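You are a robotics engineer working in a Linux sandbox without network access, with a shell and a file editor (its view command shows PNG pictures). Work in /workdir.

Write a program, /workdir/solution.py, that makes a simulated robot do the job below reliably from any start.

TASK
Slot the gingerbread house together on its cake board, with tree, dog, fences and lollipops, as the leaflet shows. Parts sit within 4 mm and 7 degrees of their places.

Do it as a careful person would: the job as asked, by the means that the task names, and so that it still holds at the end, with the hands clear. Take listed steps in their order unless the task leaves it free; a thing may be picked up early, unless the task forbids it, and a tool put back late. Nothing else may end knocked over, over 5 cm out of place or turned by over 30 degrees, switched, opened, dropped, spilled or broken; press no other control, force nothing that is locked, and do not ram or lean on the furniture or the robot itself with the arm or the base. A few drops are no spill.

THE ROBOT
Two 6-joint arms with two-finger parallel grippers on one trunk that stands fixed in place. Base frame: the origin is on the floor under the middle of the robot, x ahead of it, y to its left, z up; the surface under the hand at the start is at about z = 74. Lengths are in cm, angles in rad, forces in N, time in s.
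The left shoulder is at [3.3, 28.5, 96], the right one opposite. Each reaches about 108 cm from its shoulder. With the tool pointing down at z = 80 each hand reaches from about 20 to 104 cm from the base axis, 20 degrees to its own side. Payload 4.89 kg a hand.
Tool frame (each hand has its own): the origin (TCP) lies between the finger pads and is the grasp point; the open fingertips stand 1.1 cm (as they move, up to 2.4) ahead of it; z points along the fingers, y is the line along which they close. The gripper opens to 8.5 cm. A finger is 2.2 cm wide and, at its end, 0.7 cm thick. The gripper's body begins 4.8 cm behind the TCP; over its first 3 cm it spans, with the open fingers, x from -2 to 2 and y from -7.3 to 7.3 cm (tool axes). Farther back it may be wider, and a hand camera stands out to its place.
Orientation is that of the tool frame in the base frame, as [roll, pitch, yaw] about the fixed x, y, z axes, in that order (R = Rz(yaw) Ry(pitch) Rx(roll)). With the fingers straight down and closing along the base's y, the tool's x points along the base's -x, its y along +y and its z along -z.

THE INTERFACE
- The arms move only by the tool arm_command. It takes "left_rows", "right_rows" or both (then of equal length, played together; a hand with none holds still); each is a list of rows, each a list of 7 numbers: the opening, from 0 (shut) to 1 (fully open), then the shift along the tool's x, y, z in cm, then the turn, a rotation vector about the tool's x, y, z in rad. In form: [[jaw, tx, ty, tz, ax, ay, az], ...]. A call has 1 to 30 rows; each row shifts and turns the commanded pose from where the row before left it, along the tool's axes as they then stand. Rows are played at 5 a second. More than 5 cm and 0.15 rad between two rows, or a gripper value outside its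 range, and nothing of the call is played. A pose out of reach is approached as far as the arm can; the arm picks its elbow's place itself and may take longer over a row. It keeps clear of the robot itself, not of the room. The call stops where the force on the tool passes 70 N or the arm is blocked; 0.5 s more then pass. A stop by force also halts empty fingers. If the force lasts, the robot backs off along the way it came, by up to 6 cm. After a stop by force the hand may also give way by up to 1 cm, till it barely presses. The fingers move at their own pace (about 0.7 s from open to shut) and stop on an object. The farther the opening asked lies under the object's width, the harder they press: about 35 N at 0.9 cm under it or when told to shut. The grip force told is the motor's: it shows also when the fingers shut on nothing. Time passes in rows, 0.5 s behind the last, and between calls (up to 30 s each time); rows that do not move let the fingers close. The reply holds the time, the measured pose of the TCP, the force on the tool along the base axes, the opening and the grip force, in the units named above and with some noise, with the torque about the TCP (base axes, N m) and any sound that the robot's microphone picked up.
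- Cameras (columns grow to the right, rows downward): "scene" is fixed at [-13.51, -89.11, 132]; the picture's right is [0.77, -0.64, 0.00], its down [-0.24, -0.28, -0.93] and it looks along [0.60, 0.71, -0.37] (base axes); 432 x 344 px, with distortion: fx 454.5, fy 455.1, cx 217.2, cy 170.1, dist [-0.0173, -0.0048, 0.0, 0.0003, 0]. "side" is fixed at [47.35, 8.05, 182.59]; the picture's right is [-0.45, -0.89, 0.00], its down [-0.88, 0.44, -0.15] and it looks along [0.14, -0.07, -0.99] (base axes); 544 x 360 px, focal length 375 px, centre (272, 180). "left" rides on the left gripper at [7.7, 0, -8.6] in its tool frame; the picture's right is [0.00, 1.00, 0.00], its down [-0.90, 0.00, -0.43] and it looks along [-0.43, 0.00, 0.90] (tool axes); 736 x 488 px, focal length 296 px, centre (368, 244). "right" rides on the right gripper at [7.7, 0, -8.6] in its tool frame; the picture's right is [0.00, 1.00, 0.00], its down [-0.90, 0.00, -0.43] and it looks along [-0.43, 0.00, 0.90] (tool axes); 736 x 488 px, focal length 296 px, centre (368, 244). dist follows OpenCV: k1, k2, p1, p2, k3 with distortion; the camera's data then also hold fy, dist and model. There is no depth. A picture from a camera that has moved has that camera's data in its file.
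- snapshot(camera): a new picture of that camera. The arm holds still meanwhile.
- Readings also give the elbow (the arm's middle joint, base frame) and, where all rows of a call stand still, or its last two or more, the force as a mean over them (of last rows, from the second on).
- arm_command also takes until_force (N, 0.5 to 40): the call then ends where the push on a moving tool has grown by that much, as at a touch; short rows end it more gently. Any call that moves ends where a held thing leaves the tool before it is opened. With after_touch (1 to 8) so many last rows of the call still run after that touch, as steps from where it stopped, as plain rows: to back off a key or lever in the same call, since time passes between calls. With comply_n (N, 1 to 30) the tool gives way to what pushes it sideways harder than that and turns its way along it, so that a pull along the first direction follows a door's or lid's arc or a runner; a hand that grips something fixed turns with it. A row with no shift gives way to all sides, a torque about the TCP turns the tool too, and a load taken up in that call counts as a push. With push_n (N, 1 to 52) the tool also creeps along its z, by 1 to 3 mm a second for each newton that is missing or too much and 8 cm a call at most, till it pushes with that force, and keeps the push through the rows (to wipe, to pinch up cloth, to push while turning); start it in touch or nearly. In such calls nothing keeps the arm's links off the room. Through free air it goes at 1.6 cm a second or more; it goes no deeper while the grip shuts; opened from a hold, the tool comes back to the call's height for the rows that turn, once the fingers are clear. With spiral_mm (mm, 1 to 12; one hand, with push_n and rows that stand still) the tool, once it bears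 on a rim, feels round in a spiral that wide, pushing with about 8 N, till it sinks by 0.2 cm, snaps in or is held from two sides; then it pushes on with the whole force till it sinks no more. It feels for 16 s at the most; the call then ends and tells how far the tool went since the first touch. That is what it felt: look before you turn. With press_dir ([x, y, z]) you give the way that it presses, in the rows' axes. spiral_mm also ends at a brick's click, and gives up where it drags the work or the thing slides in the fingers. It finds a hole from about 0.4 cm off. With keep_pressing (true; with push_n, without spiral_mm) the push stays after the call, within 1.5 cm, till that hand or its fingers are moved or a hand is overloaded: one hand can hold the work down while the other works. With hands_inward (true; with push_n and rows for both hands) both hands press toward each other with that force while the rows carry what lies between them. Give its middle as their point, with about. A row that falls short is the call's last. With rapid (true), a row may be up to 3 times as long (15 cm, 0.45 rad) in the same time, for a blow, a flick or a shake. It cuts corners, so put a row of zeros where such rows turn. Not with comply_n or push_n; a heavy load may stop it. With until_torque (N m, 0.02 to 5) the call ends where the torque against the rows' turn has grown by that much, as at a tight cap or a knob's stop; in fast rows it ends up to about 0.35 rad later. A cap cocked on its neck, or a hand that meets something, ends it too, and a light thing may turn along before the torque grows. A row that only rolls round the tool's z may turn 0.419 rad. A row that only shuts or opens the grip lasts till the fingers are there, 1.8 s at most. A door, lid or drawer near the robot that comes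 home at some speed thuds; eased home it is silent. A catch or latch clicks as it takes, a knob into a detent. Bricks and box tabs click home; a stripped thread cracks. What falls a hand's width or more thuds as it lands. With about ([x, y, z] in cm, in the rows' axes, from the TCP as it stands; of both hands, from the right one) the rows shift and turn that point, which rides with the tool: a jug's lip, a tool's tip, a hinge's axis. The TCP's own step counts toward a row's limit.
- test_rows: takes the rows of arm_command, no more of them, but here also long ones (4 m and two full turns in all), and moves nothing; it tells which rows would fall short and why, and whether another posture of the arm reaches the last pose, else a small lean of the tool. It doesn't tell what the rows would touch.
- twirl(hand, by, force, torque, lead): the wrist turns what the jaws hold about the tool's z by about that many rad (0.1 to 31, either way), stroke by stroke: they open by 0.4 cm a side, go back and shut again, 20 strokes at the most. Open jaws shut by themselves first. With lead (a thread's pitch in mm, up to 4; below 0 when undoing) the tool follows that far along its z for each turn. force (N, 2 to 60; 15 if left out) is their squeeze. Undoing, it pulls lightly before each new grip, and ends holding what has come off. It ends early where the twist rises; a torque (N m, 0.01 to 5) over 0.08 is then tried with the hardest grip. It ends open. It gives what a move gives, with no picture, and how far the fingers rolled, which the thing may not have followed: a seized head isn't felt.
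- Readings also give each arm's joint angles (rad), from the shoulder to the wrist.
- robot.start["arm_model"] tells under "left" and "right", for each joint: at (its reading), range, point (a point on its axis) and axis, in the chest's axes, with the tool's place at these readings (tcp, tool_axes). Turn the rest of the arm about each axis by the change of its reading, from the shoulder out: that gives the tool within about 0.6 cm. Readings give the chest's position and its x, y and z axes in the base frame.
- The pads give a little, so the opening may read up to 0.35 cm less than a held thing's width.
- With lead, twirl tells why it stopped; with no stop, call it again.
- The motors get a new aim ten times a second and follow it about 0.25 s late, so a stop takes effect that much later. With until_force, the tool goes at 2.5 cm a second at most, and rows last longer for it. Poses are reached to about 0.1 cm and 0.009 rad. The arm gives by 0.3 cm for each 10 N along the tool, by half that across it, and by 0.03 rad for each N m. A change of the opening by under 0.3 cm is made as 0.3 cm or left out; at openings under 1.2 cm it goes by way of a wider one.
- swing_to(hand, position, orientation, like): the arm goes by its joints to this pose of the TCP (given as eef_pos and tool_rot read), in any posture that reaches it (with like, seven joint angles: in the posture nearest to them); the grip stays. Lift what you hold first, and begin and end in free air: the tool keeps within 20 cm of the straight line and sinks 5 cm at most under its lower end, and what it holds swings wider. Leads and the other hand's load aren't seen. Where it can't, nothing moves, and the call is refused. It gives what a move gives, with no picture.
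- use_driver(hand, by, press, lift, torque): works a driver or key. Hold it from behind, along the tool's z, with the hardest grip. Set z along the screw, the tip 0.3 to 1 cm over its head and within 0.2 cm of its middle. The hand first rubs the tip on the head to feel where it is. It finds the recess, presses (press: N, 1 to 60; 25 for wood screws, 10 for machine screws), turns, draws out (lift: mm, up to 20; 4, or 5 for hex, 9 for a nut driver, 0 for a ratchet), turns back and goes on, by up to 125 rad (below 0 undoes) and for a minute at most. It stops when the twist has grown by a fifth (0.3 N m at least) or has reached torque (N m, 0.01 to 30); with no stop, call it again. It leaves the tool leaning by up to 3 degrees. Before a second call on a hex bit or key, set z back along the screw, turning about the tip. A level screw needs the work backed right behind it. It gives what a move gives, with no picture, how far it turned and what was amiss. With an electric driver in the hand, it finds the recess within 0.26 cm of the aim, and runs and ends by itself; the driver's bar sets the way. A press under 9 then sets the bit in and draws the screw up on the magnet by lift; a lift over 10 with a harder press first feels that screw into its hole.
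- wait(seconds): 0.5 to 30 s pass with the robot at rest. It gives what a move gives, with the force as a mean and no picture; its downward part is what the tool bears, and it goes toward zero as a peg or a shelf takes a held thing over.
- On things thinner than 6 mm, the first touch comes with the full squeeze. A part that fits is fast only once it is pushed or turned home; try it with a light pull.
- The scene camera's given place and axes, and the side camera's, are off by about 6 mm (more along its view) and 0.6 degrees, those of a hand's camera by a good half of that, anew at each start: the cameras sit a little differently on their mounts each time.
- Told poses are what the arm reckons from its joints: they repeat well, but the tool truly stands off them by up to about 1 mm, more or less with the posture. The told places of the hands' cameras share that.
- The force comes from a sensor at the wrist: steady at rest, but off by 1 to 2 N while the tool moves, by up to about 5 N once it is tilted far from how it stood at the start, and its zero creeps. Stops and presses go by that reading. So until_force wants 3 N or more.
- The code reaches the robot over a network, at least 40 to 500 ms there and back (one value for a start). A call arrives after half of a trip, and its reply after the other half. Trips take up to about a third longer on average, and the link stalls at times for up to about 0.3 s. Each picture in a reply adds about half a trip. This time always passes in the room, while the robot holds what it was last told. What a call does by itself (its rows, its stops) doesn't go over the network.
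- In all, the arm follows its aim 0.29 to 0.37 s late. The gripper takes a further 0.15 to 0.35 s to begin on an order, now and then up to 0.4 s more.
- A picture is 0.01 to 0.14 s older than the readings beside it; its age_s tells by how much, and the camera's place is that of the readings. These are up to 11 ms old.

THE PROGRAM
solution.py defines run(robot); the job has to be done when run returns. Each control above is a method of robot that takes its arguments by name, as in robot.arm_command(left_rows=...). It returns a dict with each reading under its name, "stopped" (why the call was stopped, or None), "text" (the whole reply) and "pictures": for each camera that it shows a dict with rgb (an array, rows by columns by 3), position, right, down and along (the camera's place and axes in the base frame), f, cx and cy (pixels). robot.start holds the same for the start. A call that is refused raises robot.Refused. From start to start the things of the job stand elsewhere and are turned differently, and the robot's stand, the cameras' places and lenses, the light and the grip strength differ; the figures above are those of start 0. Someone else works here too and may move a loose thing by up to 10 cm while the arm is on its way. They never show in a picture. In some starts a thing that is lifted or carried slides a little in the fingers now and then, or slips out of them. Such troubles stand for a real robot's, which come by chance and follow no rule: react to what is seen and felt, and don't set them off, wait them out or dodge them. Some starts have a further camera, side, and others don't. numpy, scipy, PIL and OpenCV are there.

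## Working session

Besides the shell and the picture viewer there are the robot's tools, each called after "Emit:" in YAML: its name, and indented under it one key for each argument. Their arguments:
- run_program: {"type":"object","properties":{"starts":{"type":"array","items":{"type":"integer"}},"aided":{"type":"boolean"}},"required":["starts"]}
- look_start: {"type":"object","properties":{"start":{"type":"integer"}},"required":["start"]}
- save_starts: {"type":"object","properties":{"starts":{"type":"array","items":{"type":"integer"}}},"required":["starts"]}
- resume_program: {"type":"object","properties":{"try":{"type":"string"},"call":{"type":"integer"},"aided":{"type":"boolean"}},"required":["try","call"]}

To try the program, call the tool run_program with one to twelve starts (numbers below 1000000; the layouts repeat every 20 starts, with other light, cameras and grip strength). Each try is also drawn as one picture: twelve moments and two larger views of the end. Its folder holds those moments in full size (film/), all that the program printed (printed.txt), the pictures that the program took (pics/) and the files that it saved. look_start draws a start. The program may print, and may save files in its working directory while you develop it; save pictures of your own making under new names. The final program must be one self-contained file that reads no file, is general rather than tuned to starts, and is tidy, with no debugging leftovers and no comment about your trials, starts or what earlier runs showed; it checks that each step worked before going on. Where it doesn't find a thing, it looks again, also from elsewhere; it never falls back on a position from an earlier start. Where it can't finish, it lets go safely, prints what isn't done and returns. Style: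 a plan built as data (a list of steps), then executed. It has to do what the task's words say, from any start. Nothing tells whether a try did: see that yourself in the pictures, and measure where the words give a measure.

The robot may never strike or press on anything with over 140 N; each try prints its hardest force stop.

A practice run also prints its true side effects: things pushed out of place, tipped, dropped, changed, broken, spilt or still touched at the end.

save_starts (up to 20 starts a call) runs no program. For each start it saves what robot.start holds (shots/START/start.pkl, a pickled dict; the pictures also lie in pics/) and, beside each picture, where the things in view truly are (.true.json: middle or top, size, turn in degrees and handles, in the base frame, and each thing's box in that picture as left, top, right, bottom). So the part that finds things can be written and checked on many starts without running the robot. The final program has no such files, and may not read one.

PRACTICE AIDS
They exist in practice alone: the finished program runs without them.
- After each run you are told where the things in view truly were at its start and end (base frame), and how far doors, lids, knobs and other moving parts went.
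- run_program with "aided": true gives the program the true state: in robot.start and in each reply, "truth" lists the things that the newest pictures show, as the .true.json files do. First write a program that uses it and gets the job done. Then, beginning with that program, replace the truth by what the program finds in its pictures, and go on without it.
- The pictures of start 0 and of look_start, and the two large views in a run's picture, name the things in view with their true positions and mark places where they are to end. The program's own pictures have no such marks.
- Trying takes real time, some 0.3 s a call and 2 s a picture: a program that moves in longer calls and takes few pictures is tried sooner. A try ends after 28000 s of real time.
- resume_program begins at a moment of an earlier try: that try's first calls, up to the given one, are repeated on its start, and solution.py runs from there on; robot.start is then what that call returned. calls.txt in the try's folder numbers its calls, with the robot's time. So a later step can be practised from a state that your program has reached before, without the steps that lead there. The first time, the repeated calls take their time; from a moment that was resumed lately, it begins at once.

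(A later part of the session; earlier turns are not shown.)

```bash
cd /workdir; ls; wc -l src/*.py; cat build.py; cat ed.py
```

```text
base.py
build.py
dev.py
devrun.py
dv.py
ed.py
exp1.py
exp2.py
exp3.py
exp4.py
exp5.py
exp6.py
leaflets.pkl
lib.py
m0.txt
m1.txt
mock0.py
mock1.py
mock2.py
mock3.py
mock_a.txt
mont.py
pics
runs
shots
solution.py
src
st.py
start0
summ.py
summ2.py
t1.py
t10.py
t11.py
t12.py
t13.py
t14.py
t15.py
t16.py
t17.py
t18.py
t19.py
t2.py
t20.py
t21.py
t22.py
t23.py
t24.py
t25.py
t26.py
t27.py
t3.py
t4.py
t5.py
t6.py
t7.py
t8.py
t9.py
tones.pkl
   286 src/a_geometry.py
   114 src/b_models.py
   375 src/c_vision.py
   401 src/d_motion.py
   183 src/e_kit.py
   344 src/f_scene.py
   254 src/g_planner.py
   321 src/h_builder.py
    41 src/i_plan.py
  2319 total
import glob,sys
def text(upto='z'):
    return ''.join(open(f).read() for f in sorted(glob.glob('/workdir/src/*.py')) if f.split('/')[-1][0]<=upto)
if __name__=='__main__':
    t=text()
    open('/workdir/lib.py','w').write(t)
    for extra in sys.argv[1:]: t+='\n\n'+open(extra).read()
    open('/workdir/solution.py','w').write(t)
def edit(p,*pairs):
    s=open(p).read()
    for a,b in pairs:
        assert s.count(a)==1,(p,a,s.count(a))
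        s=s.replace(a,b)
    open(p,'w').write(s)
def between(p,a,b,new):
    s=open(p).read(); i=s.index(a); j=s.index(b,i) if b else len(s); open(p,'w').write(s[:i]+new+s[j:])
```

```bash
cd /workdir; cat src/h_builder.py
```

```text
# --------------------------------------------------------------- building

ATTEMPTS = 12
TOUCH = 1.6
STRIDE = 0.3
STIFFNESS = 19.0
TOLERANCE = (0.3, 5.5 * DEG)
ACROSS = [(0, y) for y in (0, 0.05, -0.05, 0.1, -0.1, 0.025, -0.025, 0.15, -0.15, 0.075, -0.075)]
AROUND = [(0, 0)] + [(r * np.cos(a), r * np.sin(a)) for r in (0.12, 0.25) for a in np.arange(5) * 0.8 * np.pi + 5 * r]


class Builder:
    """Carries out the steps of a plan and checks each."""

    def __init__(self, robot, plan):
        self.plan = plan
        self.rig = Rig(robot)
        self.scene = Scene(self.rig)
        self.planner = Planner(self.scene)
        self.doubts = 0

    def undone(self):
        return [step for step in self.plan if not any(part.step is step for part in self.scene.parts)]

    def build(self):
        self.scene.survey()
        for _ in range(3):
            for step in self.undone():
                self.carry_out(step)
            self.inspect()
            if not self.undone():
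                break

    def carry_out(self, step):
        for _ in range(ATTEMPTS):
            try:
                part = self.part_for(step)
                if part.hand is None:
                    self.pick_up(part, step)
                self.deliver(part, step)
                if part.step:
                    return self.check(part)
            except Trouble as trouble:
                print(f"{step.part}: {trouble}")
                self.recover(trouble)
        raise Trouble(f"the {step.part} can't be set in")

    def part_for(self, step):
        """Of two parts that are alike, the one that leaves the easier work in all."""
        free = [part for part in self.scene.parts if part.name == step.part and part.step is None]
        steps = [step] + [later for later in self.undone() if later.part == step.part and later is not step]

        def cost(parts):
            return sum(min(self.planner.chain(*pair)[0], 50) if self.scene.knows(pair[0]) else 50
                       for pair in zip(parts, steps))

        free = [part for part in free if part.hand] or free
        return free[0] if len(free) == 1 else min(itertools.permutations(free), key=cost)[0]

    @contextlib.contextmanager
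    def trying(self, stance):
        """If what is done at a stance fails, others are preferred from then on."""
        try:
            yield
        except Trouble:
            self.planner.failures.append(stance)
            raise

    # gripping

    def holds(self, part):
        """Whether a part is in the fingers: by their force or, where that is too small to tell, by sight."""
        rig = self.rig
        return rig.grip_force(part.hand) > 1.5 or self.scene.shows(rig.view(part.hand), part)

    def pinch(self, hand, pinch, opening):
        """Closes the fingers lightly.  They don't stop at just the same width each time, so a slack grip is made anew."""
        rig = self.rig
        idle = min(rig.grip_force(hand), 0.6)
        for attempt in range(8):
            rig.set_opening(hand, pinch.width - pinch.under)
            if rig.grip_force(hand) - idle > pinch.force * (1 - 0.06 * attempt):
                return True
            rig.set_opening(hand, opening)
        return False

    def grasp(self, hand, part, grip, goal, opening):
        """Feels its way to a grip from just behind it and closes the fingers; backs off again if that goes wrong."""
        rig, start = self.rig, self.rig.aim[hand]
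        if not rig.line(hand, goal @ shift(0, 0, -0.4), 0.5, rest=4, until_force=4):
            rig.line(hand, start, 1.0)
            raise Trouble(f"the {hand} hand met something on its way to the {part.name}")
        zero = rig.force(hand)
        rig.line(hand, goal, 0.2, rest=5)
        push = (zero - rig.force(hand)) @ goal[:3, 2]
        if push > 1:
            rig.line(hand, goal @ shift(0, 0, -min(0.1 + push / STIFFNESS, 0.4)), 0.2, rest=3)
        if not self.pinch(hand, grip.pinch, opening):
            self.let_go(hand, opening)
            raise Trouble(f"the {hand} hand didn't get hold of the {part.name}")

    def let_go(self, hand, opening):
        rig = self.rig
        rig.set_opening(hand, opening)
        rig.line(hand, rig.aim[hand] @ BACK, 0.8)

    def pick_up(self, part, step):
        rig, scene = self.rig, self.scene
        scene.locate(part)
        _, chain = self.planner.course(part, step)
        if chain is None:
            raise Trouble(f"no grip takes the {part.name} to its seat")
        stance, hand, grip = chain[0], chain[0].hand, chain[0].grip
        with self.trying(stance):
            rig.make_way(hand, [stance.tool, shift(stance.lift) @ stance.tool], stance.opening)
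            rig.travel(hand, stance.tool @ BACK, stance.opening)
            if scene.has_moved([rig.view(hand)], part):
                raise Trouble(f"the {part.name} isn't where it was")
            self.grasp(hand, part, grip, stance.tool, stance.opening)
            part.take(hand, grip)
            if not rig.line(hand, shift(stance.lift) @ rig.aim[hand], 0.6, rest=2) or not self.holds(part):
                raise Trouble(f"the {part.name} didn't come up")

    def hand_over(self, part, giver, taker):
        rig = self.rig
        rig.travel(giver.hand, self.planner.meeting(part, giver, taker) @ giver.grip.tool)
        self.gauge(part, 2)
        if grips_clash(part.grip, taker.grip) == np.inf:
            raise Trouble(f"the {part.name} has slid in the fingers")
        rig.travel(taker.hand, rig.where(part) @ taker.grip.tool @ BACK, taker.grip.opening)
        self.grasp(taker.hand, part, taker.grip, rig.where(part) @ taker.grip.tool, taker.grip.opening)
        given = part.grip
        part.take(taker.hand, taker.grip)
        self.let_go(giver.hand, given.opening)
        rig.park(giver.hand)
        if not self.holds(part):
            raise Trouble(f"the {part.name} was lost between the hands")

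    # setting down and setting in

    def deliver(self, part, step):
        """Takes a held part to its seat, by way of the other hand if need be, or puts it down for another grip."""
        for _ in range(6):
            goal, chain = self.planner.course(part, step)
            if chain is None:
                return self.put_down(part)
            if chain[0].hand != chain[1].hand:
                self.hand_over(part, *chain[:2])
                continue
            with self.trying(chain[1]):
                if self.lay_down(part, chain[1]) if len(chain) == 4 else self.set_in(part, goal, chain[1]):
                    return
        raise Trouble(f"the {part.name} doesn't stay still in the fingers")

    def gauge(self, part, count):
        """Measures how a part sits in the fingers, by its hand's own picture and so many of the other hand."""
        self.scene.gauge(self.scene.looks_at(part, count) + [self.rig.view(part.hand)], part)

    def lay_down(self, part, stance):
        """Lays a held part on the table.  Returns False if it sits otherwise in the fingers than was thought."""
        rig, hand = self.rig, part.hand
        rig.travel(hand, shift(stance.lift) @ stance.tool)
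        self.gauge(part, 2)
        if not is_near(part.grip.tool, stance.grip.tool, 1, 10 * DEG):
            return False
        rig.make_way(hand, [stance.tool, stance.tool @ BACK], stance.opening)
        rig.line(hand, shift(0.15 * Z) @ stance.place @ part.grip.tool, 0.4, rest=2, until_force=3)
        part.leave(stance.place)
        self.let_go(hand, stance.opening)
        return True

    def set_in(self, part, step, stance):
        """Sets a held part in its seat.  Returns False if it sits otherwise in the fingers than was thought."""
        rig, scene, hand = self.rig, self.scene, part.hand
        holder, way = self.planner.holder(step), self.planner.way_in(step)
        seat = inverse(holder.pose) @ stance.place
        if part.kind.slight:
            rig.travel(hand, self.planner.showplace(part, stance))
            self.gauge(part, 3)
            stances = self.planner.stances([part.grip], [stance.place], stance.lift, [hand])
            if not stances or self.planner.crowding(part, stances[0]) == np.inf:
                return False
            stance = stances[0]
        rig.travel(hand, shift(stance.lift) @ stance.tool, ways=[way])
        views = scene.looks_at(part, 2, also=carry(stance.place, part.solid.middle * (1, 1, 0))) + [rig.view(hand)]
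        if scene.has_moved(views, holder, 0.8):
            raise Moved(holder)
        if not part.kind.slight:
            scene.gauge(views, part)
        scene.line_up(views, part, holder)
        goal = holder.pose @ seat @ part.grip.tool
        if not is_near(goal, stance.tool, 0.5, 4 * DEG):
            return False
        rig.make_way(hand, [goal, goal @ BACK], stance.opening)
        try:
            self.lower(part, step, goal)
            self.confirm(part, holder.pose @ seat)
        except Trouble:
            rise = step.entry + 1 - (rig.aim[hand] - goal)[:3, 3] @ way
            rig.make_way(hand, [shift(rise * way) @ rig.aim[hand]], stance.opening)
            rig.line(hand, shift(rise * way) @ rig.aim[hand], 0.5, rest=2)
            raise
        rig.make_way(hand, [goal @ BACK], stance.opening)
        part.leave(holder.pose @ seat)
        part.step, part.packed = None if step.stopover else step, holder is part.rack
        self.let_go(hand, stance.opening)
        return True

    def confirm(self, part, seat):
        """Looks whether a part has gone home or has only slid in the fingers.

        After two such doubts in a row it is let go all the same, for it shows better then.
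        """
        self.doubts += 1
        if self.doubts <= 2:
            self.gauge(part, 1)
            corners = part.solid.outline if part.kind is not STICK_KIND else np.array([5 * Y, -5 * Y])
            if np.linalg.norm(carry(self.rig.where(part), corners) - carry(seat, corners), axis=1).max() > 0.9:
                raise Trouble(f"the {part.name} hasn't gone home")
        self.doubts = 0

    def lower(self, part, step, goal):
        """Lowers a part into its seat in short strides, and where it meets something tries a little to the side.

        The grip is so light that a part would slide in it before a moving hand felt the push; so the hand feels at rest.
        """
        rig, hand, way = self.rig, part.hand, self.planner.way_in(step)
        foot = carry(part.pose, part.solid.skin[part.solid.skin[:, 2] < 1])
        sideways = (goal @ part.pose)[:3, :2]
        level, zero = step.entry + 0.15, None
        for offset in ACROSS if step.entry < 2 and not part.kind.loose else AROUND:
            order = rig.home_in(hand, shift(level * way + sideways @ offset) @ goal, way, foot)
            zero, top = rig.force(hand) if zero is None else zero, level
            for _ in range(int(level / STRIDE) + 8):
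                rig.line(hand, shift((level - STRIDE - top) * way) @ order, 0.2, rest=4)
                push = rig.force(hand) - zero
                aside = push - push @ way * way
                if np.linalg.norm(aside) > max(TOUCH, 0.6 * push @ way) and not part.kind.slight:
                    order = shift(0.06 * unit(aside)) @ order
                elif push @ way > TOUCH or (level := level - STRIDE) < -0.2:
                    break
            if level < STRIDE + 0.05:
                return
            level += 0.1 * (level < step.entry)
        raise Trouble(f"the {part.name} doesn't go in")

    # checking

    def is_seated(self, views, part):
        """Whether the views show a part in its seat; None if they show too little of it."""
        seat = part.pose
        match = self.scene.adjust(views, part, 0.3)
        distance, angle = gap(part.pose, seat)
        part.pose = seat
        if match.expected < 25:
            return None
        return match.share > 0.45 and distance < TOLERANCE[0] and angle < TOLERANCE[1]

    def check(self, part, views=()):
        """Looks at a part that should be in its seat, from up to four sides; if it isn't, its step counts as undone."""
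        views = list(views)
        for count in (2, 3, 4):
            while len(views) < count and (view := self.scene.look_at(part, earlier=views)):
                views.append(view)
            self.scene.adjust(views, self.scene.board, 0.2)
            if self.is_seated(views, part):
                return
        part.step = None
        raise Trouble(f"the {part.name} isn't in its seat")

    def inspect(self):
        """Checks the finished work once more."""
        views = self.scene.looks_at(self.scene.board, 4)
        self.scene.adjust(views, self.scene.board, 0.2)
        for part in self.scene.riders(self.scene.board):
            if not self.is_seated(views, part):
                try:
                    self.check(part)
                except Trouble as trouble:
                    print(trouble)

    # mishaps

    def recover(self, trouble):
        """Takes note of what has left the fingers or been moved."""
        rig = self.rig
        for part in self.scene.parts:
            if part.hand:
                rig.play(part.hand, [], rest=4)
                if not self.holds(part):
                    print(f"the {part.name} has left the fingers")
                    part.leave(rig.where(part))
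                    self.scene.forget(part)
        if isinstance(trouble, Moved):
            with contextlib.suppress(Trouble):
                self.scene.hunt(trouble.body)

    def put_down(self, part):
        """Lowers a held part to a bare spot of the table and lets go of it there."""
        rig, hand = self.rig, part.hand
        for point, _ in self.planner.open_spots(part, 12):
            with contextlib.suppress(Trouble):
                rig.travel(hand, shift(point + 16 * Z) @ DOWN)
                break
        rig.line(hand, shift((TABLE - rig.tool(hand)[2, 3]) * Z) @ rig.aim[hand], 0.5, until_force=4)
        grip = part.grip
        part.leave(rig.where(part))
        self.let_go(hand, grip.opening)

    def finish(self):
        """Lets go of anything still held and takes the hands clear."""
        for part in self.scene.parts:
            with contextlib.suppress(Trouble):
                if part.hand and self.scene.knows(part.rack):
                    self.deliver(part, Step(part.name, part.slot, RACK_DEPTH, stopover=part.rack))
            if part.hand:
                self.put_down(part)
        for hand in HANDS + HANDS[:1]:
            self.rig.park(hand)
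```

```bash
cd /workdir; cat src/f_scene.py
```

```text
# --------------------------------------------------------- finding things

OVERVIEWS = [((98, 16), 56, 48), ((88, 26), 44, 70), ((68, 24), 44, 82), ((52, 26), 42, 88)]
SECOND_OVERVIEWS = [((92, 38), 48, 58), ((80, 4), 46, 62), ((66, 42), 40, 75), ((56, 8), 40, 80)]
SURROUNDINGS = Solid([Prism([circle(0, 0, 12)], 0, 0.1, "table"), Prism([circle(0, 0, 22, 4)], 0, 0.1)], 4)
ARM_PLAY = doubt((0.07, 0.07, 0.07, 0.001, 0.001, 0.001))
GOOD_SHARE = 0.55


class Scene:
    """Finds the things on the table and keeps their poses up to date."""

    def __init__(self, rig):
        self.rig = rig
        self.board, self.leaflet = Body(BOARD, None, "cake board"), Body(LEAFLET, None, "leaflet")
        self.racks, self.parts = new_kit()
        self.table = None

    def knows(self, body):
        return body in self.rig.bodies

    def note(self, body):
        self.rig.bodies += [] if self.knows(body) else [body]

    def forget(self, body):
        self.rig.bodies = [known for known in self.rig.bodies if known is not body]

    def inland(self, point):
        """How far a point is from the table's edge, seen from above."""
        return cv2.pointPolygonTest(self.table, (float(point[0]), float(point[1])), True)

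    def riders(self, body):
        """The parts that stand in a rack or on the board."""
        return [part for part in self.parts if (part.packed and part.rack is body) or (body is self.board and part.step)]

    def put(self, body, place, before=None):
        """Gives a body a new pose; its riders go along."""
        before = body.pose if before is None else before
        for part in self.riders(body):
            part.pose = place @ (part.slot if part.pose is None else inverse(before) @ part.pose)
        body.pose = place

    # taking pictures

    def overview(self, stations):
        """Pictures of the whole table from high up, the hands mirroring each other."""
        rig, views = self.rig, []
        for ((x, y), distance, dip), (hand, side) in itertools.product(stations, zip(HANDS, (1, -1))):
            with contextlib.suppress(Trouble):
                if not rig.held(hand):
                    target = np.array([x, side * y, TABLE])
                    rig.travel(hand, rig.viewpoint(hand, target, distance, 0, dip * DEG), FULL_OPENING)
                    views.append(rig.view(hand))
        return views

    def look_at(self, body, hands=HANDS, earlier=(), also=None):
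        """A picture of a body from where much of it shows and the earlier ones weren't taken; None if there is none."""
        rig, place = self.rig, self.rig.where(body)
        prism = body.solid.shown[0]
        middle = carry(place, body.solid.middle)
        target = middle if also is None else (middle + also) / 2
        options = []
        for hand, farther, angle, dip, roll in itertools.product([hand for hand in hands if not rig.held(hand)],
                                                                 (0, 6, 14), range(0, 360, 24), (30, 50, 70), (0, np.pi)):
            distance = 17 + 0.45 * body.solid.radius + farther
            tool = rig.viewpoint(hand, target, distance, angle * DEG, dip * DEG, roll)
            along = unit(target - carry(tool, rig.nominal[hand][:3, 3]))
            novelty = np.prod([min(1, 0.05 + np.linalg.norm(unit(target - view.camera[:3, 3]) - along)) for view in earlier])
            worth = novelty * np.sqrt(prism.seen_area(along @ place[:3, :3])) / distance / (1 + rig.arms[hand].strain(tool))
            if worth > 0 and tool[2, 3] > rig.floor + 3:
                options.append((worth, hand, tool))
        points, ranked = carry(place, body.solid.skin[::len(body.solid.skin) // 40 + 1]), []
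        for worth, hand, tool in sorted(options, key=lambda option: -option[0]):
            if len(ranked) >= 5 and worth < sorted(option[0] for option in ranked)[-2]:
                break
            if rig.is_clear(hand, rig.arms[hand].posture(tool), gripper(FULL_OPENING, filled=True)):
                view = rig.view_from(hand, tool, FULL_OPENING)
                run, _ = view.cast(points - view.camera[:3, 3], [b for b in rig.bodies if b is not body] + view.grippers())
                ranked.append((worth * np.mean((run > 0.97) & view.framed(view.project(points))) ** 2, hand, tool))
        for _, hand, tool in sorted(ranked, key=lambda option: -option[0])[:5]:
            path = rig.route(hand, tool, FULL_OPENING)
            if path and rig.follow(hand, path, tool, FULL_OPENING):
                return rig.view(hand)
        return None

    def looks_at(self, body, count, hands=HANDS, also=None):
        views = []
        for _ in range(count):
            views += filter(None, [self.look_at(body, hands, views, also)])
        return views

    # fitting

    def adjust(self, views, body, size, reaches=(6, 3, 2)):
        """Fits a body at rest that may be off by about this many cm, and returns the match."""
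        before, angle = body.pose, min(size / body.solid.radius * 1.5, 0.3)
        sizes = (size, size, 0.05, 0.002, 0.002, angle)
        if isinstance(body, Part):
            sizes = (size, size, 0.01, angle, angle, angle) if body.packed else (size, size, size, angle, angle, angle)
        match = fit(views, {body: body.level_doubt(*sizes)}, self.rig.bodies, reaches, {view: ARM_PLAY for view in views})
        self.put(body, body.pose, before)
        return match[body]

    def lay_flat(self, views, part, match):
        """Takes a part to lie flat on what is under it if the views bear that out as well as its fitted pose."""
        fitted = part.pose
        ups = [up for up in part.kind.lying if up @ fitted[2, :3] > 0.75]
        if part.kind is STICK_KIND:
            ups = [unit(fitted[2, :3] * (1, 0, 1))] if abs(fitted[2, 1]) < 0.15 else []
        for up, floor in itertools.product(ups, TABLE + np.array([0, RACK_TOP, BOARD_TOP])):
            tipped = fitted[:3, :3] @ up
            flat = about(part.middle, unit(np.cross(tipped, Z)) * np.arccos(min(tipped[2], 1))) @ fitted
            drop = floor - carry(flat, part.solid.outline)[:, 2].min()
            if abs(drop) < 0.5:
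                part.pose = shift(drop * Z) @ flat
                weights = {part: part.level_doubt(0.3, 0.3, 0.02, 0.002, 0.002, 0.1)}
                found = fit(views, weights, self.rig.bodies, (4, 2), {view: ARM_PLAY for view in views})[part]
                if found.share > match.share - 0.07:
                    return found
                part.pose = fitted
        return match

    def choose(self, views, body, guesses, size):
        """Fits the body from each guess and keeps the best; tells whether that is good enough."""
        results, before = [], body.pose
        for guess in guesses:
            self.put(body, guess)
            for view in views:
                view.error = np.eye(4)
            match = self.adjust(views, body, size, (10, 6, 3, 2) if size > 0.5 else (6, 3, 2))
            if isinstance(body, Part):
                match = self.lay_flat(views, body, match)
            results.append((match.found * match.share * (match.share > GOOD_SHARE), body.pose))
        worth, best = max(results, key=lambda result: result[0], default=(0, None))
        if worth > 12:
            self.put(body, best)
            self.note(body)
        elif before is not None:
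            self.put(body, before)
        elif isinstance(body, Part):
            body.pose = None
        return worth > 12

    def candidates(self, views, solid, level):
        clues = [Clues(view, self.rig.bodies, {prism.tone for prism in solid.shown}) for view in views]
        return search(clues, solid, self.table, level) if views else []

    def find_part(self, views, part):
        """Looks for a part in its slot of the rack, then anywhere."""
        self.forget(part)
        if part.packed and self.knows(part.rack):
            slots = [part.rack.pose @ part.slot @ flip for flip in (np.eye(4), HALF_TURN)[:3 - len(part.kind.alike)]]
            if self.choose(views, part, slots, 0.4):
                return True
        packed, part.packed = part.packed, False
        found = self.choose(views, part, self.candidates(views, part.solid, False), 0.6)
        part.packed = packed and not found
        return found

    def find_holder(self, views, body):
        """Searches the views for a rack or the board, with what stands in it."""
        riders = self.riders(body)
        for thing in [body] + riders:
            self.forget(thing)
        places = [part.slot if body is not self.board else part.step.seat for part in riders]
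        loads = [prism.moved(place[:3, 3]) for part, place in zip(riders, places) if place[0, 0] > 0.99
                 for prism in part.solid.shown]
        guesses = self.candidates(views, Solid(body.solid.prisms + loads, 2), True)[:3]
        if body is self.board:
            guesses = [guess @ flip for guess in guesses[:2] for flip in (np.eye(4), HALF_TURN)]
        self.rig.bodies += riders
        if guesses and (body is not self.board and self.choose(views, body, guesses[:1], 1.0)
                        or self.choose(views, body, guesses, 1.0)):
            return True
        for part in riders:
            self.forget(part)
        return False

    def tell_gables_apart(self, views):
        """The door gable has a red sweet under its peak where the window gable has none."""
        def redness(gable):
            spots = np.array([(x, side * THICK / 2, 9.6 + z) for side in (1, -1) for x in (-0.2, 0.2) for z in (-0.2, 0.2)])
            seen = []
            for view in views:
                points = carry(gable.pose, spots)
                run, _ = view.cast(points - view.camera[:3, 3], self.rig.bodies + view.grippers())
                pixels = view.project(points)
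                seen += list(likeness(sample(view.shade, pixels[None]), "red")[0, (run > 0.99) & view.framed(pixels)])
            return np.mean(seen) if seen else np.nan

        door, window = ([part for part in self.parts if part.name == name][0] for name in ("door gable", "window gable"))
        if self.knows(door) and self.knows(window) and redness(window) > redness(door) + 0.2:
            door.name, window.name = window.name, door.name

    # the first survey

    def survey(self):
        """Finds the table, the board and the leaflet, measures how the cameras sit, then finds the rest."""
        rig = self.rig
        views = [rig.view(hand, rig.robot.start["pictures"][hand]) for hand in HANDS]
        for hand in HANDS:
            rig.line(hand, shift(max(106 - rig.aim[hand][2, 3], 0) * Z) @ rig.aim[hand])
        with rig.keeping_high():
            for stations in (OVERVIEWS, SECOND_OVERVIEWS):
                views += self.overview(stations)
                if self.find_board(views):
                    break
            else:
                raise Trouble("the cake board wasn't found")
            self.find_leaflet(views)
            self.calibrate(views)
        for rack in self.racks:
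            self.find_holder(views, rack)
        for part in self.parts:
            self.find_part(views, part)
        self.tell_gables_apart(views)

    def find_board(self, views):
        """Fits the board together with the cameras' places, which are only roughly known so far."""
        mounts, results = self.rig.mounts, []
        for hand in HANDS:
            mounts[hand].balance([view.rgb for view in views if view.hand == hand])
        self.table = table_outline(views)
        for guess in self.candidates(views, BOARD, True)[:2] if self.table is not None else ():
            for flip in (np.eye(4), HALF_TURN):
                self.board.pose = guess @ flip
                match = self.fit_cameras(views, (16, 12, 8, 4, 2))
                results.append((match.share, self.board.pose, [mounts[hand].pose for hand in HANDS]))
                for hand in HANDS:
                    mounts[hand].pose = self.rig.nominal[hand]
        best = max(results, key=lambda result: result[0], default=[0])
        if best[0] > GOOD_SHARE:
            _, self.board.pose, (mounts["left"].pose, mounts["right"].pose) = best
            self.note(self.board)
        return self.knows(self.board)

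    def find_leaflet(self, views):
        """Fits the sheet's edges; its stand, which is white as well, may have drawn the guesses back."""
        sheet, results = Body(SHEET, None), []
        for guess, forward in itertools.product(self.candidates(views, SHEET, True)[:3], (0, -3, -6, 3)):
            sheet.pose = guess @ shift(forward * X)
            weights = {sheet: sheet.level_doubt(3, 3, 0.05, 0.002, 0.002, 0.1)}
            results.append((fit(views, weights, [self.board], (24, 16, 8, 4, 2))[sheet].found, sheet.pose))
        if results:
            self.leaflet.pose = max(results, key=lambda result: result[0])[1]
            self.note(self.leaflet)

    def fit_cameras(self, views, reaches, loose_views=None):
        mounts = {mount: doubt((0.4, 0.4, 0.4, 0.008, 0.008, 0.008)) for mount in self.rig.mounts.values()}
        weights = {self.board: doubt((1, 1, 0.03, 0.001, 0.001, 0.05))}
        return fit(views, weights, [], reaches, loose_views, mounts)[self.board]

    def calibrate(self, views):
        """Adds views of the board from all round and fits the cameras' places to them."""
        for hand in HANDS:
            self.rig.park(other(hand))
            views += self.looks_at(self.board, 5, [hand])
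        self.fit_cameras(views, (8, 4, 2))
        for mount in self.rig.mounts.values():
            mount.margin = 0.15
        self.fit_cameras(views, (3, 2), {view: doubt((0.04, 0.04, 0.04, 0.0005, 0.0005, 0.0005)) for view in views})

    # keeping track

    def hunt(self, body):
        """Searches for a thing that isn't where it was: round that place first, then over the whole table."""
        rig, views = self.rig, []
        near = None if body.pose is None else Body(SURROUNDINGS, shift(*body.middle[:2], TABLE + 3))
        with rig.keeping_high():
            for stations in (None, OVERVIEWS, SECOND_OVERVIEWS)[near is None:]:
                views += self.overview(stations) if stations else self.looks_at(near, 4)
                for holder in [self.board] + self.racks:
                    if holder is body or not self.knows(holder) or self.has_moved(views, holder):
                        self.find_holder(views, holder)
                if self.find_part(views, body) if isinstance(body, Part) else self.knows(body):
                    return
        raise Trouble(f"the {body.name} wasn't found")

    def has_moved(self, views, body, by=0.4):
        """Whether the views show that a body at rest isn't where it was; its noted pose stays."""
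        before = body.pose
        match = self.adjust(views, body, 0.3)
        moved = np.linalg.norm(carry(before, body.solid.middle) - body.middle) > by
        self.put(body, before)
        return match.expected >= 20 and (moved or match.share < 0.4)

    def locate(self, part):
        """Measures the pose of a part at rest from close by."""
        for _ in range(3):
            if self.knows(part):
                views = self.looks_at(part, 2)
                if part.packed and self.knows(part.rack) and not self.has_moved(views, part.rack):
                    self.adjust(views, part.rack, 0.2)
                guesses = [part.pose @ twist for twist in part.kind.twists]
                if self.choose(views, part, guesses, 0.5):
                    return
            self.hunt(part)
        raise Trouble(f"the {part.name} can't be made out")

    def shows(self, view, part):
        """Whether the part's colour shows in the view where the part is taken to be."""
        prism = part.solid.shown[0]
        points = carry(view.where(part), prism.filling)
        pixels = view.project(points)
        run, _ = view.cast(points - view.camera[:3, 3], view.grippers())
        seen = likeness(sample(view.shade, pixels[None]), prism.tone)[0, (run > 0.97) & view.framed(pixels)]
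        return len(seen) == 0 or seen.mean() > 0.2

    def gauge(self, views, part):
        """Measures how a part sits in the fingers."""
        before, results = part.pose, []
        for slip in SLIPS:
            part.pose = slip @ before
            match = fit(views, {part: part.grip.play()}, self.rig.bodies, (12, 8, 4, 2))[part]
            results.append((match.found * match.share * (1 if results else 1.3), match.share, part.pose))
            if max(results, key=lambda result: result[0])[1] > (0.65 if len(results) == 1 else 0.75):
                break
        _, share, part.pose = max(results, key=lambda result: result[0])
        if share < 0.4:
            part.pose = before
            raise Trouble(f"the {part.name} can't be made out in the fingers")
        part.grip = replace(part.grip, tool=inverse(part.pose))

    def line_up(self, views, part, holder):
        """Measures a held part and the board or rack under it together, so that they are right to each other."""
        before = holder.pose
        free = {part: part.grip.play() * (36 if part.kind.slight else 1), holder: doubt((0.2, 0.2, 0.1, 0.001, 0.001, 0.02))}
        fit(views, free, self.rig.bodies, (6, 3, 2), {view: ARM_PLAY / 4 for view in views if view.hand != part.hand})
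        self.put(holder, holder.pose, before)
        part.grip = replace(part.grip, tool=inverse(part.pose))


SLIPS = [shift(x, 0, z) @ about(1.3 * Z, angle * DEG * Y) for angle in (0, 12, -12, 26, -26)
         for x, z in ((0, 0), (0, 0.9), (0, -0.9), (0.9, 0), (-0.9, 0))]


class Moved(Trouble):
    """A thing isn't where it was."""

    def __init__(self, body):
        super().__init__(f"the {body.name} isn't where it was")
        self.body = body
```

```bash
cd /workdir; cat src/d_motion.py
```

```text
# ----------------------------------------------------------------- motion

HANDS = ("left", "right")
DOWN = pose(np.diag([-1.0, 1.0, -1.0]))
DETOURS = 400
ROOM = 2.2


class Trouble(Exception):
    """A step didn't work out."""


def other(hand):
    return HANDS[hand == "left"]


def from_reading(position, angles):
    roll, pitch, yaw = angles
    return shift(position) @ turn(yaw * Z) @ turn(pitch * Y) @ turn(roll * X)


class Arm:
    """The kinematics of one arm, elbow up.

    A posture is: pan, the upper arm's lean, the elbow's bend, the lean of the
    wrist's link, the tool's angle to the shoulder's axis, and the tool's roll.
    """

    def __init__(self, model, chest):
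        base, shoulder, _, elbow, wrist, knuckle, flange = np.array(model["point"]) + chest
        tool_z = np.array(model["axis"][6]) * np.sign(np.array(model["axis"][6]) @ (model["tcp"] + chest - flange))
        side = unit(np.array(model["axis"][1]))
        self.base = base
        self.upper_offset, self.fore_offset, self.wrist_offset = (np.array([shoulder, elbow, knuckle]) - base) @ side
        self.upper = np.linalg.norm(np.cross(elbow - shoulder, side))
        self.fore = np.linalg.norm(np.cross(wrist - elbow, side))
        self.link = np.linalg.norm(np.cross(flange - knuckle, tool_z))
        self.hand = (model["tcp"] + chest - knuckle) @ tool_z
        self.ranges = np.array(model["range"])

    def posture(self, tool, strict=True):
        """The posture for a tool pose; None where that is out of reach or too near a limit."""
        tool_z = tool[:3, 2]
        centre = tool[:3, 3] - self.hand * tool_z - self.base
        pan = np.arctan2(centre[1], centre[0]) - np.arcsin(np.clip(self.wrist_offset / np.hypot(*centre[:2]), -1, 1))
        out, side = np.array([np.cos(pan), np.sin(pan), 0]), np.array([-np.sin(pan), np.cos(pan), 0])
        link_axis = unit(np.cross(tool_z, side))
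        radial, height = (centre - self.link * link_axis) @ out, centre[2] - self.link * link_axis[2]
        cosine = (radial ** 2 + height ** 2 - self.upper ** 2 - self.fore ** 2) / (2 * self.upper * self.fore)
        bend = np.arccos(np.clip(cosine, -1, 1))
        lean = np.arctan2(radial, height) - np.arctan2(self.fore * np.sin(bend), self.upper + self.fore * np.cos(bend))
        roll = np.arctan2(np.cross(link_axis, -tool[:3, 0]) @ tool_z, -link_axis @ tool[:3, 0])
        result = np.array([pan, lean, bend, np.arctan2(link_axis @ out, link_axis[2]), np.arccos(tool_z @ side), roll])
        return result if not strict or self.allows(result) else None

    def allows(self, posture):
        _, lean, bend, link_lean, tool_angle, roll = posture
        wrist = lean + bend + np.pi / 2 - link_lean
        return (0.3 < bend < self.ranges[3][1] - 0.25 and self.ranges[1][0] + 0.2 < lean < self.ranges[1][1] - 0.2
                and 0.1 < wrist < 3.4 and np.sin(tool_angle) > 0.4 and abs(roll) < self.ranges[6][1] - 0.1)

    def strain(self, *tools):
        """How awkward the worst of these tool poses is for the arm; infinite if one is out of reach."""
        postures = [self.posture(tool) for tool in tools]
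        if any(posture is None for posture in postures):
            return np.inf
        return max(3 * max(0.6 - bend, 0) + 3 * max(0.75 - np.sin(tool_angle), 0) + 0.1 * abs(roll)
                   + max(abs(roll) - 2.4, 0) for _, _, bend, _, tool_angle, roll in postures)

    def detours(self, first, last, passable, tries):
        """Grows random branches from both ends of a move and yields ways that join them."""
        random, trees = np.random.default_rng(0), ([[first]], [[last]])
        for side in itertools.islice(itertools.cycle((0, 1)), tries):
            branch = trees[side][random.integers(len(trees[side]))]
            posture = branch[-1] + random.normal(size=6) * (0.12, 0.15, 0.2, 0.15, 0.15, 0.3)
            if self.allows(posture) and passable(branch[-1], posture):
                trees[side].append(branch + [posture])
                for far in (trees[1 - side][0], trees[1 - side][-1]):
                    if passable(posture, far[-1]):
                        yield (branch + [posture] + far[::-1])[::1 - 2 * side]

    def _chain(self, posture):
        pan, lean, bend, link_lean, tool_angle, _ = posture
        out, side = np.array([np.cos(pan), np.sin(pan), 0]), np.array([-np.sin(pan), np.cos(pan), 0])
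        upper, fore, link_axis = (np.sin(a) * out + np.cos(a) * Z for a in (lean, lean + bend, link_lean))
        elbow = self.base + self.upper * upper
        tool_z = np.cos(tool_angle) * side + np.sin(tool_angle) * np.cross(side, link_axis)
        return side, elbow, elbow + self.fore * fore, link_axis, tool_z

    def tool(self, posture):
        side, _, wrist, link_axis, tool_z = self._chain(posture)
        position = wrist + self.wrist_offset * side + self.link * link_axis + self.hand * tool_z
        return axes(np.cross(link_axis, tool_z), tool_z, position) @ turn(posture[5] * Z)

    def balls(self, posture):
        """Balls that cover the arm up to the gripper, as rows of centre and radius."""
        side, elbow, wrist, link_axis, tool_z = self._chain(posture)
        knuckle = wrist + self.wrist_offset * side
        centre = knuckle + self.link * link_axis
        inward = np.sign(self.wrist_offset) * side
        rods = [(self.base + self.upper_offset * side, elbow + self.upper_offset * side, 7.0, 6),
                (elbow + self.fore_offset * side, wrist + self.fore_offset * side, 5.2, 9),
                (wrist - 2 * inward, knuckle, 4.8, 4), (knuckle - 2 * link_axis, centre, 4.8, 4),
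                (centre - 2 * tool_z, centre + 9 * tool_z, 4.6, 4)]
        return np.vstack([np.c_[np.linspace(a, b, count), np.full(count, radius)] for a, b, radius, count in rods])


class Rig:
    """The robot and what it knows of the things around it."""

    def __init__(self, robot):
        self.robot = robot
        self.reading = robot.start
        chest = np.array(robot.start["chest position"])
        self.arms = {hand: Arm(robot.start["arm_model"][hand], chest) for hand in HANDS}
        self.aim = {hand: self.tool(hand) for hand in HANDS}
        self.order = {hand: min(self.opening(hand), FULL_OPENING) for hand in HANDS}
        self.nominal = {hand: inverse(self.tool(hand)) @ self._camera(robot.start["pictures"][hand]) for hand in HANDS}
        self.mounts = {hand: Mount(self.nominal[hand]) for hand in HANDS}
        self.bodies = []
        self.floor = TABLE

    # readings

    def tool(self, hand):
        return from_reading(self.reading[f"{hand}_eef_pos"], self.reading[f"{hand}_tool_rot"])

    def opening(self, hand):
        return self.reading[f"{hand}_grip_width"]

    def force(self, hand):
        return np.array(self.reading[f"{hand}_contact_force"])

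    def grip_force(self, hand):
        return self.reading[f"{hand}_grasp_force"]

    def where(self, body):
        return body.pose if body.hand is None else self.tool(body.hand) @ body.pose

    def held(self, hand):
        return [body for body in self.bodies if body.hand == hand]

    @staticmethod
    def _camera(picture):
        return axes(picture["down"], picture["along"], picture["position"])

    def view(self, hand, picture=None):
        picture = picture or self.robot.snapshot(camera=hand)["pictures"][hand]
        return self.view_from(hand, self._camera(picture) @ inverse(self.nominal[hand]), self.opening(hand), picture)

    def view_from(self, hand, tool, opening, picture=None):
        """The view from this tool pose; without a picture it serves to tell what would be in sight."""
        tools = {other(hand): self.tool(other(hand)), hand: tool}
        openings = {other(hand): self.opening(other(hand)), hand: opening}
        openings = {name: width + 0.2 * bool(self.held(name)) for name, width in openings.items()}
        return View(hand, picture or self.robot.start["pictures"][hand], tools, openings, self.mounts[hand])

    # commands

    def play(self, hand, poses, opening=None, rest=0, **options):
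        """Leads the tool through the poses.  Returns False if the robot stopped on the way."""
        if opening is not None:
            self.order[hand] = float(np.clip(opening, 0, FULL_OPENING))
        jaw, rows, last = self.order[hand] / FULL_OPENING, [], self.aim[hand]
        for target in poses:
            distance, angle = gap(last, target)
            count = int(max(distance / 4.5, angle / 0.14)) + 1
            for goal in [between(last, target, (k + 1) / count) for k in range(count)]:
                rows.append([jaw, *map(float, to_step(inverse(last) @ goal))])
                last = goal
        rows += [[jaw, 0, 0, 0, 0, 0, 0]] * rest
        for first in range(0, len(rows), 30):
            self.reading = self.robot.arm_command(**{f"{hand}_rows": rows[first:first + 30]}, **options)
            if self.reading["stopped"]:
                break
        distance, angle = gap(last, self.tool(hand))
        arrived = not self.reading["stopped"] and distance < 0.6 and angle < 0.05
        self.aim[hand] = last if arrived and "push_n" not in options and "comply_n" not in options else self.tool(hand)
        return arrived

    def line(self, hand, goal, step=3.0, **options):
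        """Moves the tool straight to a pose, by so many cm a row."""
        start = self.aim[hand]
        count = int(gap(start, goal)[0] / step) + 1
        return self.play(hand, [between(start, goal, (k + 1) / count) for k in range(count)], **options)

    def set_opening(self, hand, opening):
        self.play(hand, [], opening, rest=5)

    def home_in(self, hand, goal, way, points):
        """Comes to a pose against `way`, again with a correction while points that ride with the tool miss their line.

        Returns the pose that has to be ordered for it.
        """
        order = goal
        for _ in range(4):
            self.line(hand, shift(0.5 * way) @ order, 1.0)
            self.line(hand, order, 0.25, rest=4)
            miss = carry(self.tool(hand), points) - carry(goal, points)
            if np.linalg.norm(np.cross(miss, way), axis=1).max() < 0.03:
                break
            order = order @ between(np.eye(4), inverse(self.tool(hand)) @ goal, 0.8)
        return self.aim[hand]

    # clearances

    def hand_room(self, tool, shape, load=(), ignore=(), within=2.0):
        """The least gap between the things at rest and a gripper of this shape at this pose, with its load."""
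        movers = [(shape, tool)] + [(solid, tool @ offset) for solid, offset in load]
        room = min(within, min(carry(place, solid.skin)[:, 2].min() for solid, place in movers) - self.floor)
        for body in self.bodies:
            if body.hand is None and body not in ignore:
                for solid, place in movers:
                    room = min(room, clearance(solid, place, body.solid, body.pose, max(room, 0.01)))
        return room

    def _balls(self, hand, posture, load):
        """Balls that cover an arm's links, and balls that cover its gripper and its load."""
        tool = self.arms[hand].tool(posture)
        fingers = np.array([[0, 0, -11, 4.6], [0, 3.5, -6, 3.2], [0, -3.5, -6, 3.2], [0, 3, -0.5, 2.8],
                            [0, -3, -0.5, 2.8], [8.4, 0, -10.2, 3.3]])
        extra = [np.r_[carry(tool @ offset, solid.middle), solid.radius] for solid, offset in load]
        return self.arms[hand].balls(posture), np.vstack([np.c_[carry(tool, fingers[:, :3]), fingers[:, 3]], *extra])

    def load(self, hand):
        return [(body.solid, body.pose) for body in self.held(hand)]

    def arm_room(self, hand, posture):
        """The least gap between the arm's links and the things at rest."""
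        balls = self.arms[hand].balls(posture)[6:]
        room = (balls[:, 2] - balls[:, 3]).min() - self.floor
        for body in self.bodies:
            local = carry(inverse(body.pose), balls[:, :3])
            if body.hand is None and np.linalg.norm(local - body.solid.middle, axis=1).min() < body.solid.radius + 9:
                room = min(room, (body.solid.distance(local, 9) - balls[:, 3]).min())
        return room

    def links_room(self, hand, posture, opposite):
        """The least gaps between the two arms: where a link is concerned, and roughly between the hands."""
        def room(a, b):
            return (np.linalg.norm(a[:, None, :3] - b[:, :3], axis=2) - a[:, 3:] - b[:, 3]).min()

        links, end = self._balls(hand, posture, self.load(hand))
        far_links, far_end = self._balls(other(hand), opposite, self.load(other(hand)))
        return min(room(links, far_links), room(links, far_end), room(end, far_links)), room(end, far_end)

    def arms_room(self, hand, posture, shape):
        """The least gap between this arm and the other one as it stands, with their loads."""
        name = other(hand)
        links, hands = self.links_room(hand, posture, self.arms[name].posture(self.tool(name), False))
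        if hands < 3:
            tool = self.arms[hand].tool(posture)
            mine = [(shape, np.eye(4))] + self.load(hand)
            theirs = [(gripper(self.opening(name)), np.eye(4))] + self.load(name)
            hands = min(clearance(a, tool @ a_pose, b, self.tool(name) @ b_pose)
                        for a, a_pose in mine for b, b_pose in theirs)
        return min(links, hands)

    def is_clear(self, hand, posture, shape, room=ROOM):
        return (self.arms_room(hand, posture, shape) > room and self.arm_room(hand, posture) > min(room, 1.5)
                and self.hand_room(self.arms[hand].tool(posture), shape, self.load(hand), within=max(room, 0) + 0.1) > room)

    # paths

    def escape(self, hand, tool, opening, shape, ways):
        """The nearest pose on a straight, clear line from this one where a gripper of that shape has room all round."""
        arm, slim = self.arms[hand], gripper(opening)
        inward = unit((arm.base - tool[:3, 3]) * (1, 1, 0))
        least = min(self.hand_room(tool, slim, self.load(hand)), 0.6) - 0.3
        back = -tool[:3, 2]
        for way in (*ways, *((Z, back) if self.held(hand) else (back, Z)), unit(Z + 0.5 * inward), unit(Z + 2 * inward)):
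            for run in range(21):
                posture = arm.posture(shift(run * way) @ tool, run > 0)
                if posture is None or run and not self.is_clear(hand, posture, slim, least):
                    break
                if self.is_clear(hand, posture, shape):
                    return shift(run * way) @ tool
        return None

    def _stretch(self, hand, first, last):
        arm = self.arms[hand]
        distance, _ = gap(arm.tool(first), arm.tool(last))
        change = np.abs(last - first)
        count = int(max(distance / 2.5, np.linalg.norm([change[0] + change[5], change[3], change[4]]) / 0.1)) + 1
        return [first + (last - first) * (k + 1) / count for k in range(count)]

    def route(self, hand, goal, opening, ways=(), tries=0):
        """Tool poses through free air from near the hand to near the goal, or None; so many detours may be tried."""
        arm, shape = self.arms[hand], gripper(opening, filled=not self.held(hand))
        start = self.escape(hand, self.aim[hand], self.opening(hand),
                            gripper(max(opening, self.opening(hand)), filled=not self.held(hand)), ways)
        end = None if start is None else self.escape(hand, goal, opening, shape, ways)
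        if end is None:
            return None
        first, last = arm.posture(start, False), arm.posture(end, False)

        def through(stops):
            return [p for a, b in zip(stops, stops[1:]) if np.abs(a - b).max() > 1e-3 for p in self._stretch(hand, a, b)]

        def passable(*stops):
            postures = through(stops)
            return all(arm.tool(postures[k])[0, 3] > 25 and self.is_clear(hand, postures[k], shape, ROOM - 0.2)
                       for k in sorted(range(len(postures)), key=lambda k: (k % 4, k)))

        def raised(tool, height):
            for back in (0, 4, 10, 18):
                toward = unit((arm.base - tool[:3, 3]) * (1, 1, 0))
                posture = arm.posture(shift(max(height - tool[2, 3], 0) * Z + back * toward) @ tool)
                if posture is not None:
                    return posture

        low, home = min(start[2, 3], end[2, 3]), arm.posture(self.home(hand))
        plans = [[first, last]]
        plans += [[first, raised(start, low + rise), raised(end, low + rise), last] for rise in (3, 6, 10, 15, 21, 28)]
        plans += [[first, raised(start, height), home, raised(end, height), last] for height in (low + 6, 104, 112)]
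        for stops in itertools.chain(plans, arm.detours(first, last, passable, tries)):
            if all(stop is not None for stop in stops) and passable(*stops):
                return [start] + [arm.tool(posture) for posture in through(stops)[:-1]] + [end]
        return None

    def follow(self, hand, path, goal, opening=None):
        """Goes straight to a route's first pose, sets the fingers, takes the route and goes straight on to the goal."""
        if gap(self.aim[hand], path[0])[0] > 0.1 and not self.line(hand, path[0], 1.5):
            return False
        if gap(path[-1], goal)[0] < 0.1:
            arrived = self.play(hand, path, opening, rest=4)
        else:
            arrived = self.play(hand, path, opening, rest=1) and self.line(hand, goal, 1.5, rest=4)
        self.true_up(hand)
        return arrived

    def true_up(self, hand):
        """The pose summed up from the rows drifts off the robot's own; at rest in free air it is drawn to the reading."""
        drift = to_step(inverse(self.aim[hand]) @ self.tool(hand))
        self.aim[hand] = self.aim[hand] @ from_step(drift * np.repeat([0.8, 0.2], 3))

    def home(self, hand):
        return shift(44, 40 if hand == "left" else -40, 104) @ DOWN

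    def berth(self, hand):
        """Where a hand waits so that the other can reach across."""
        return shift(40, 58 if hand == "left" else -58, 106) @ DOWN

    def travel(self, hand, goal, opening=None, ways=()):
        """Takes the hand to a pose; the other arm, if it is empty, makes way where it has to.

        Close to things it moves in straight lines, along one of the `ways` if it may be.
        """
        name, width = other(hand), opening or self.opening(hand)
        posture = self.arms[hand].posture(goal)
        if posture is None:
            raise Trouble(f"the {hand} hand can't reach where it has to go")
        free = self.held(name) or self.arms_room(hand, posture, gripper(width)) > ROOM
        path = self.route(hand, goal, width, ways) if free else None
        if path is None:
            if not self.held(name):
                self.park(name)
            path = self.route(hand, goal, width, ways, DETOURS)
        if path is None:
            raise Trouble(f"the {hand} hand finds no clear way")
        if not self.follow(hand, path, goal, opening):
            raise Trouble(f"the {hand} hand didn't get there: {self.reading['stopped'] or 'it fell short'}")

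    def park(self, hand):
        if max(gap(self.aim[hand], self.berth(hand))) < 0.01:
            return True
        path = self.route(hand, self.berth(hand), self.opening(hand), tries=DETOURS)
        return bool(path) and self.follow(hand, path, self.berth(hand))

    def has_room(self, hand, tool):
        """Whether the arm's links clear the things at rest and the other arm in its berth."""
        posture, name = self.arms[hand].posture(tool), other(hand)
        return self.arm_room(hand, posture) > 1 and min(
            self.links_room(hand, posture, self.arms[name].posture(self.berth(name)))) > ROOM + 1

    def make_way(self, hand, tools, opening):
        """Parks the other arm if this one would come too near it at one of the tool poses."""
        postures = [self.arms[hand].posture(tool, False) for tool in tools]
        if min(self.arms_room(hand, posture, gripper(opening)) for posture in postures) < 2 and not self.park(other(hand)):
            raise Trouble(f"the {other(hand)} arm can't make way")

    @contextlib.contextmanager
    def keeping_high(self):
        """Keeps the hands above anything that may stand on the table unseen."""
        for hand in HANDS:
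            if self.tool(hand)[2, 3] < 100:
                self.park(hand)
        self.floor = TABLE + 16
        try:
            yield
        finally:
            self.floor = TABLE

    def viewpoint(self, hand, target, distance, azimuth, dip, roll=0.0):
        """The tool pose whose camera looks at the target toward this azimuth, dipping so far under the level."""
        along = np.array([np.cos(azimuth) * np.cos(dip), np.sin(azimuth) * np.cos(dip), -np.sin(dip)])
        right = np.array([-np.sin(azimuth), np.cos(azimuth), 0])
        camera = axes(np.cross(along, right), along, target - distance * along) @ turn(roll * Z) @ turn(-0.15 * X)
        return camera @ inverse(self.nominal[hand])
```

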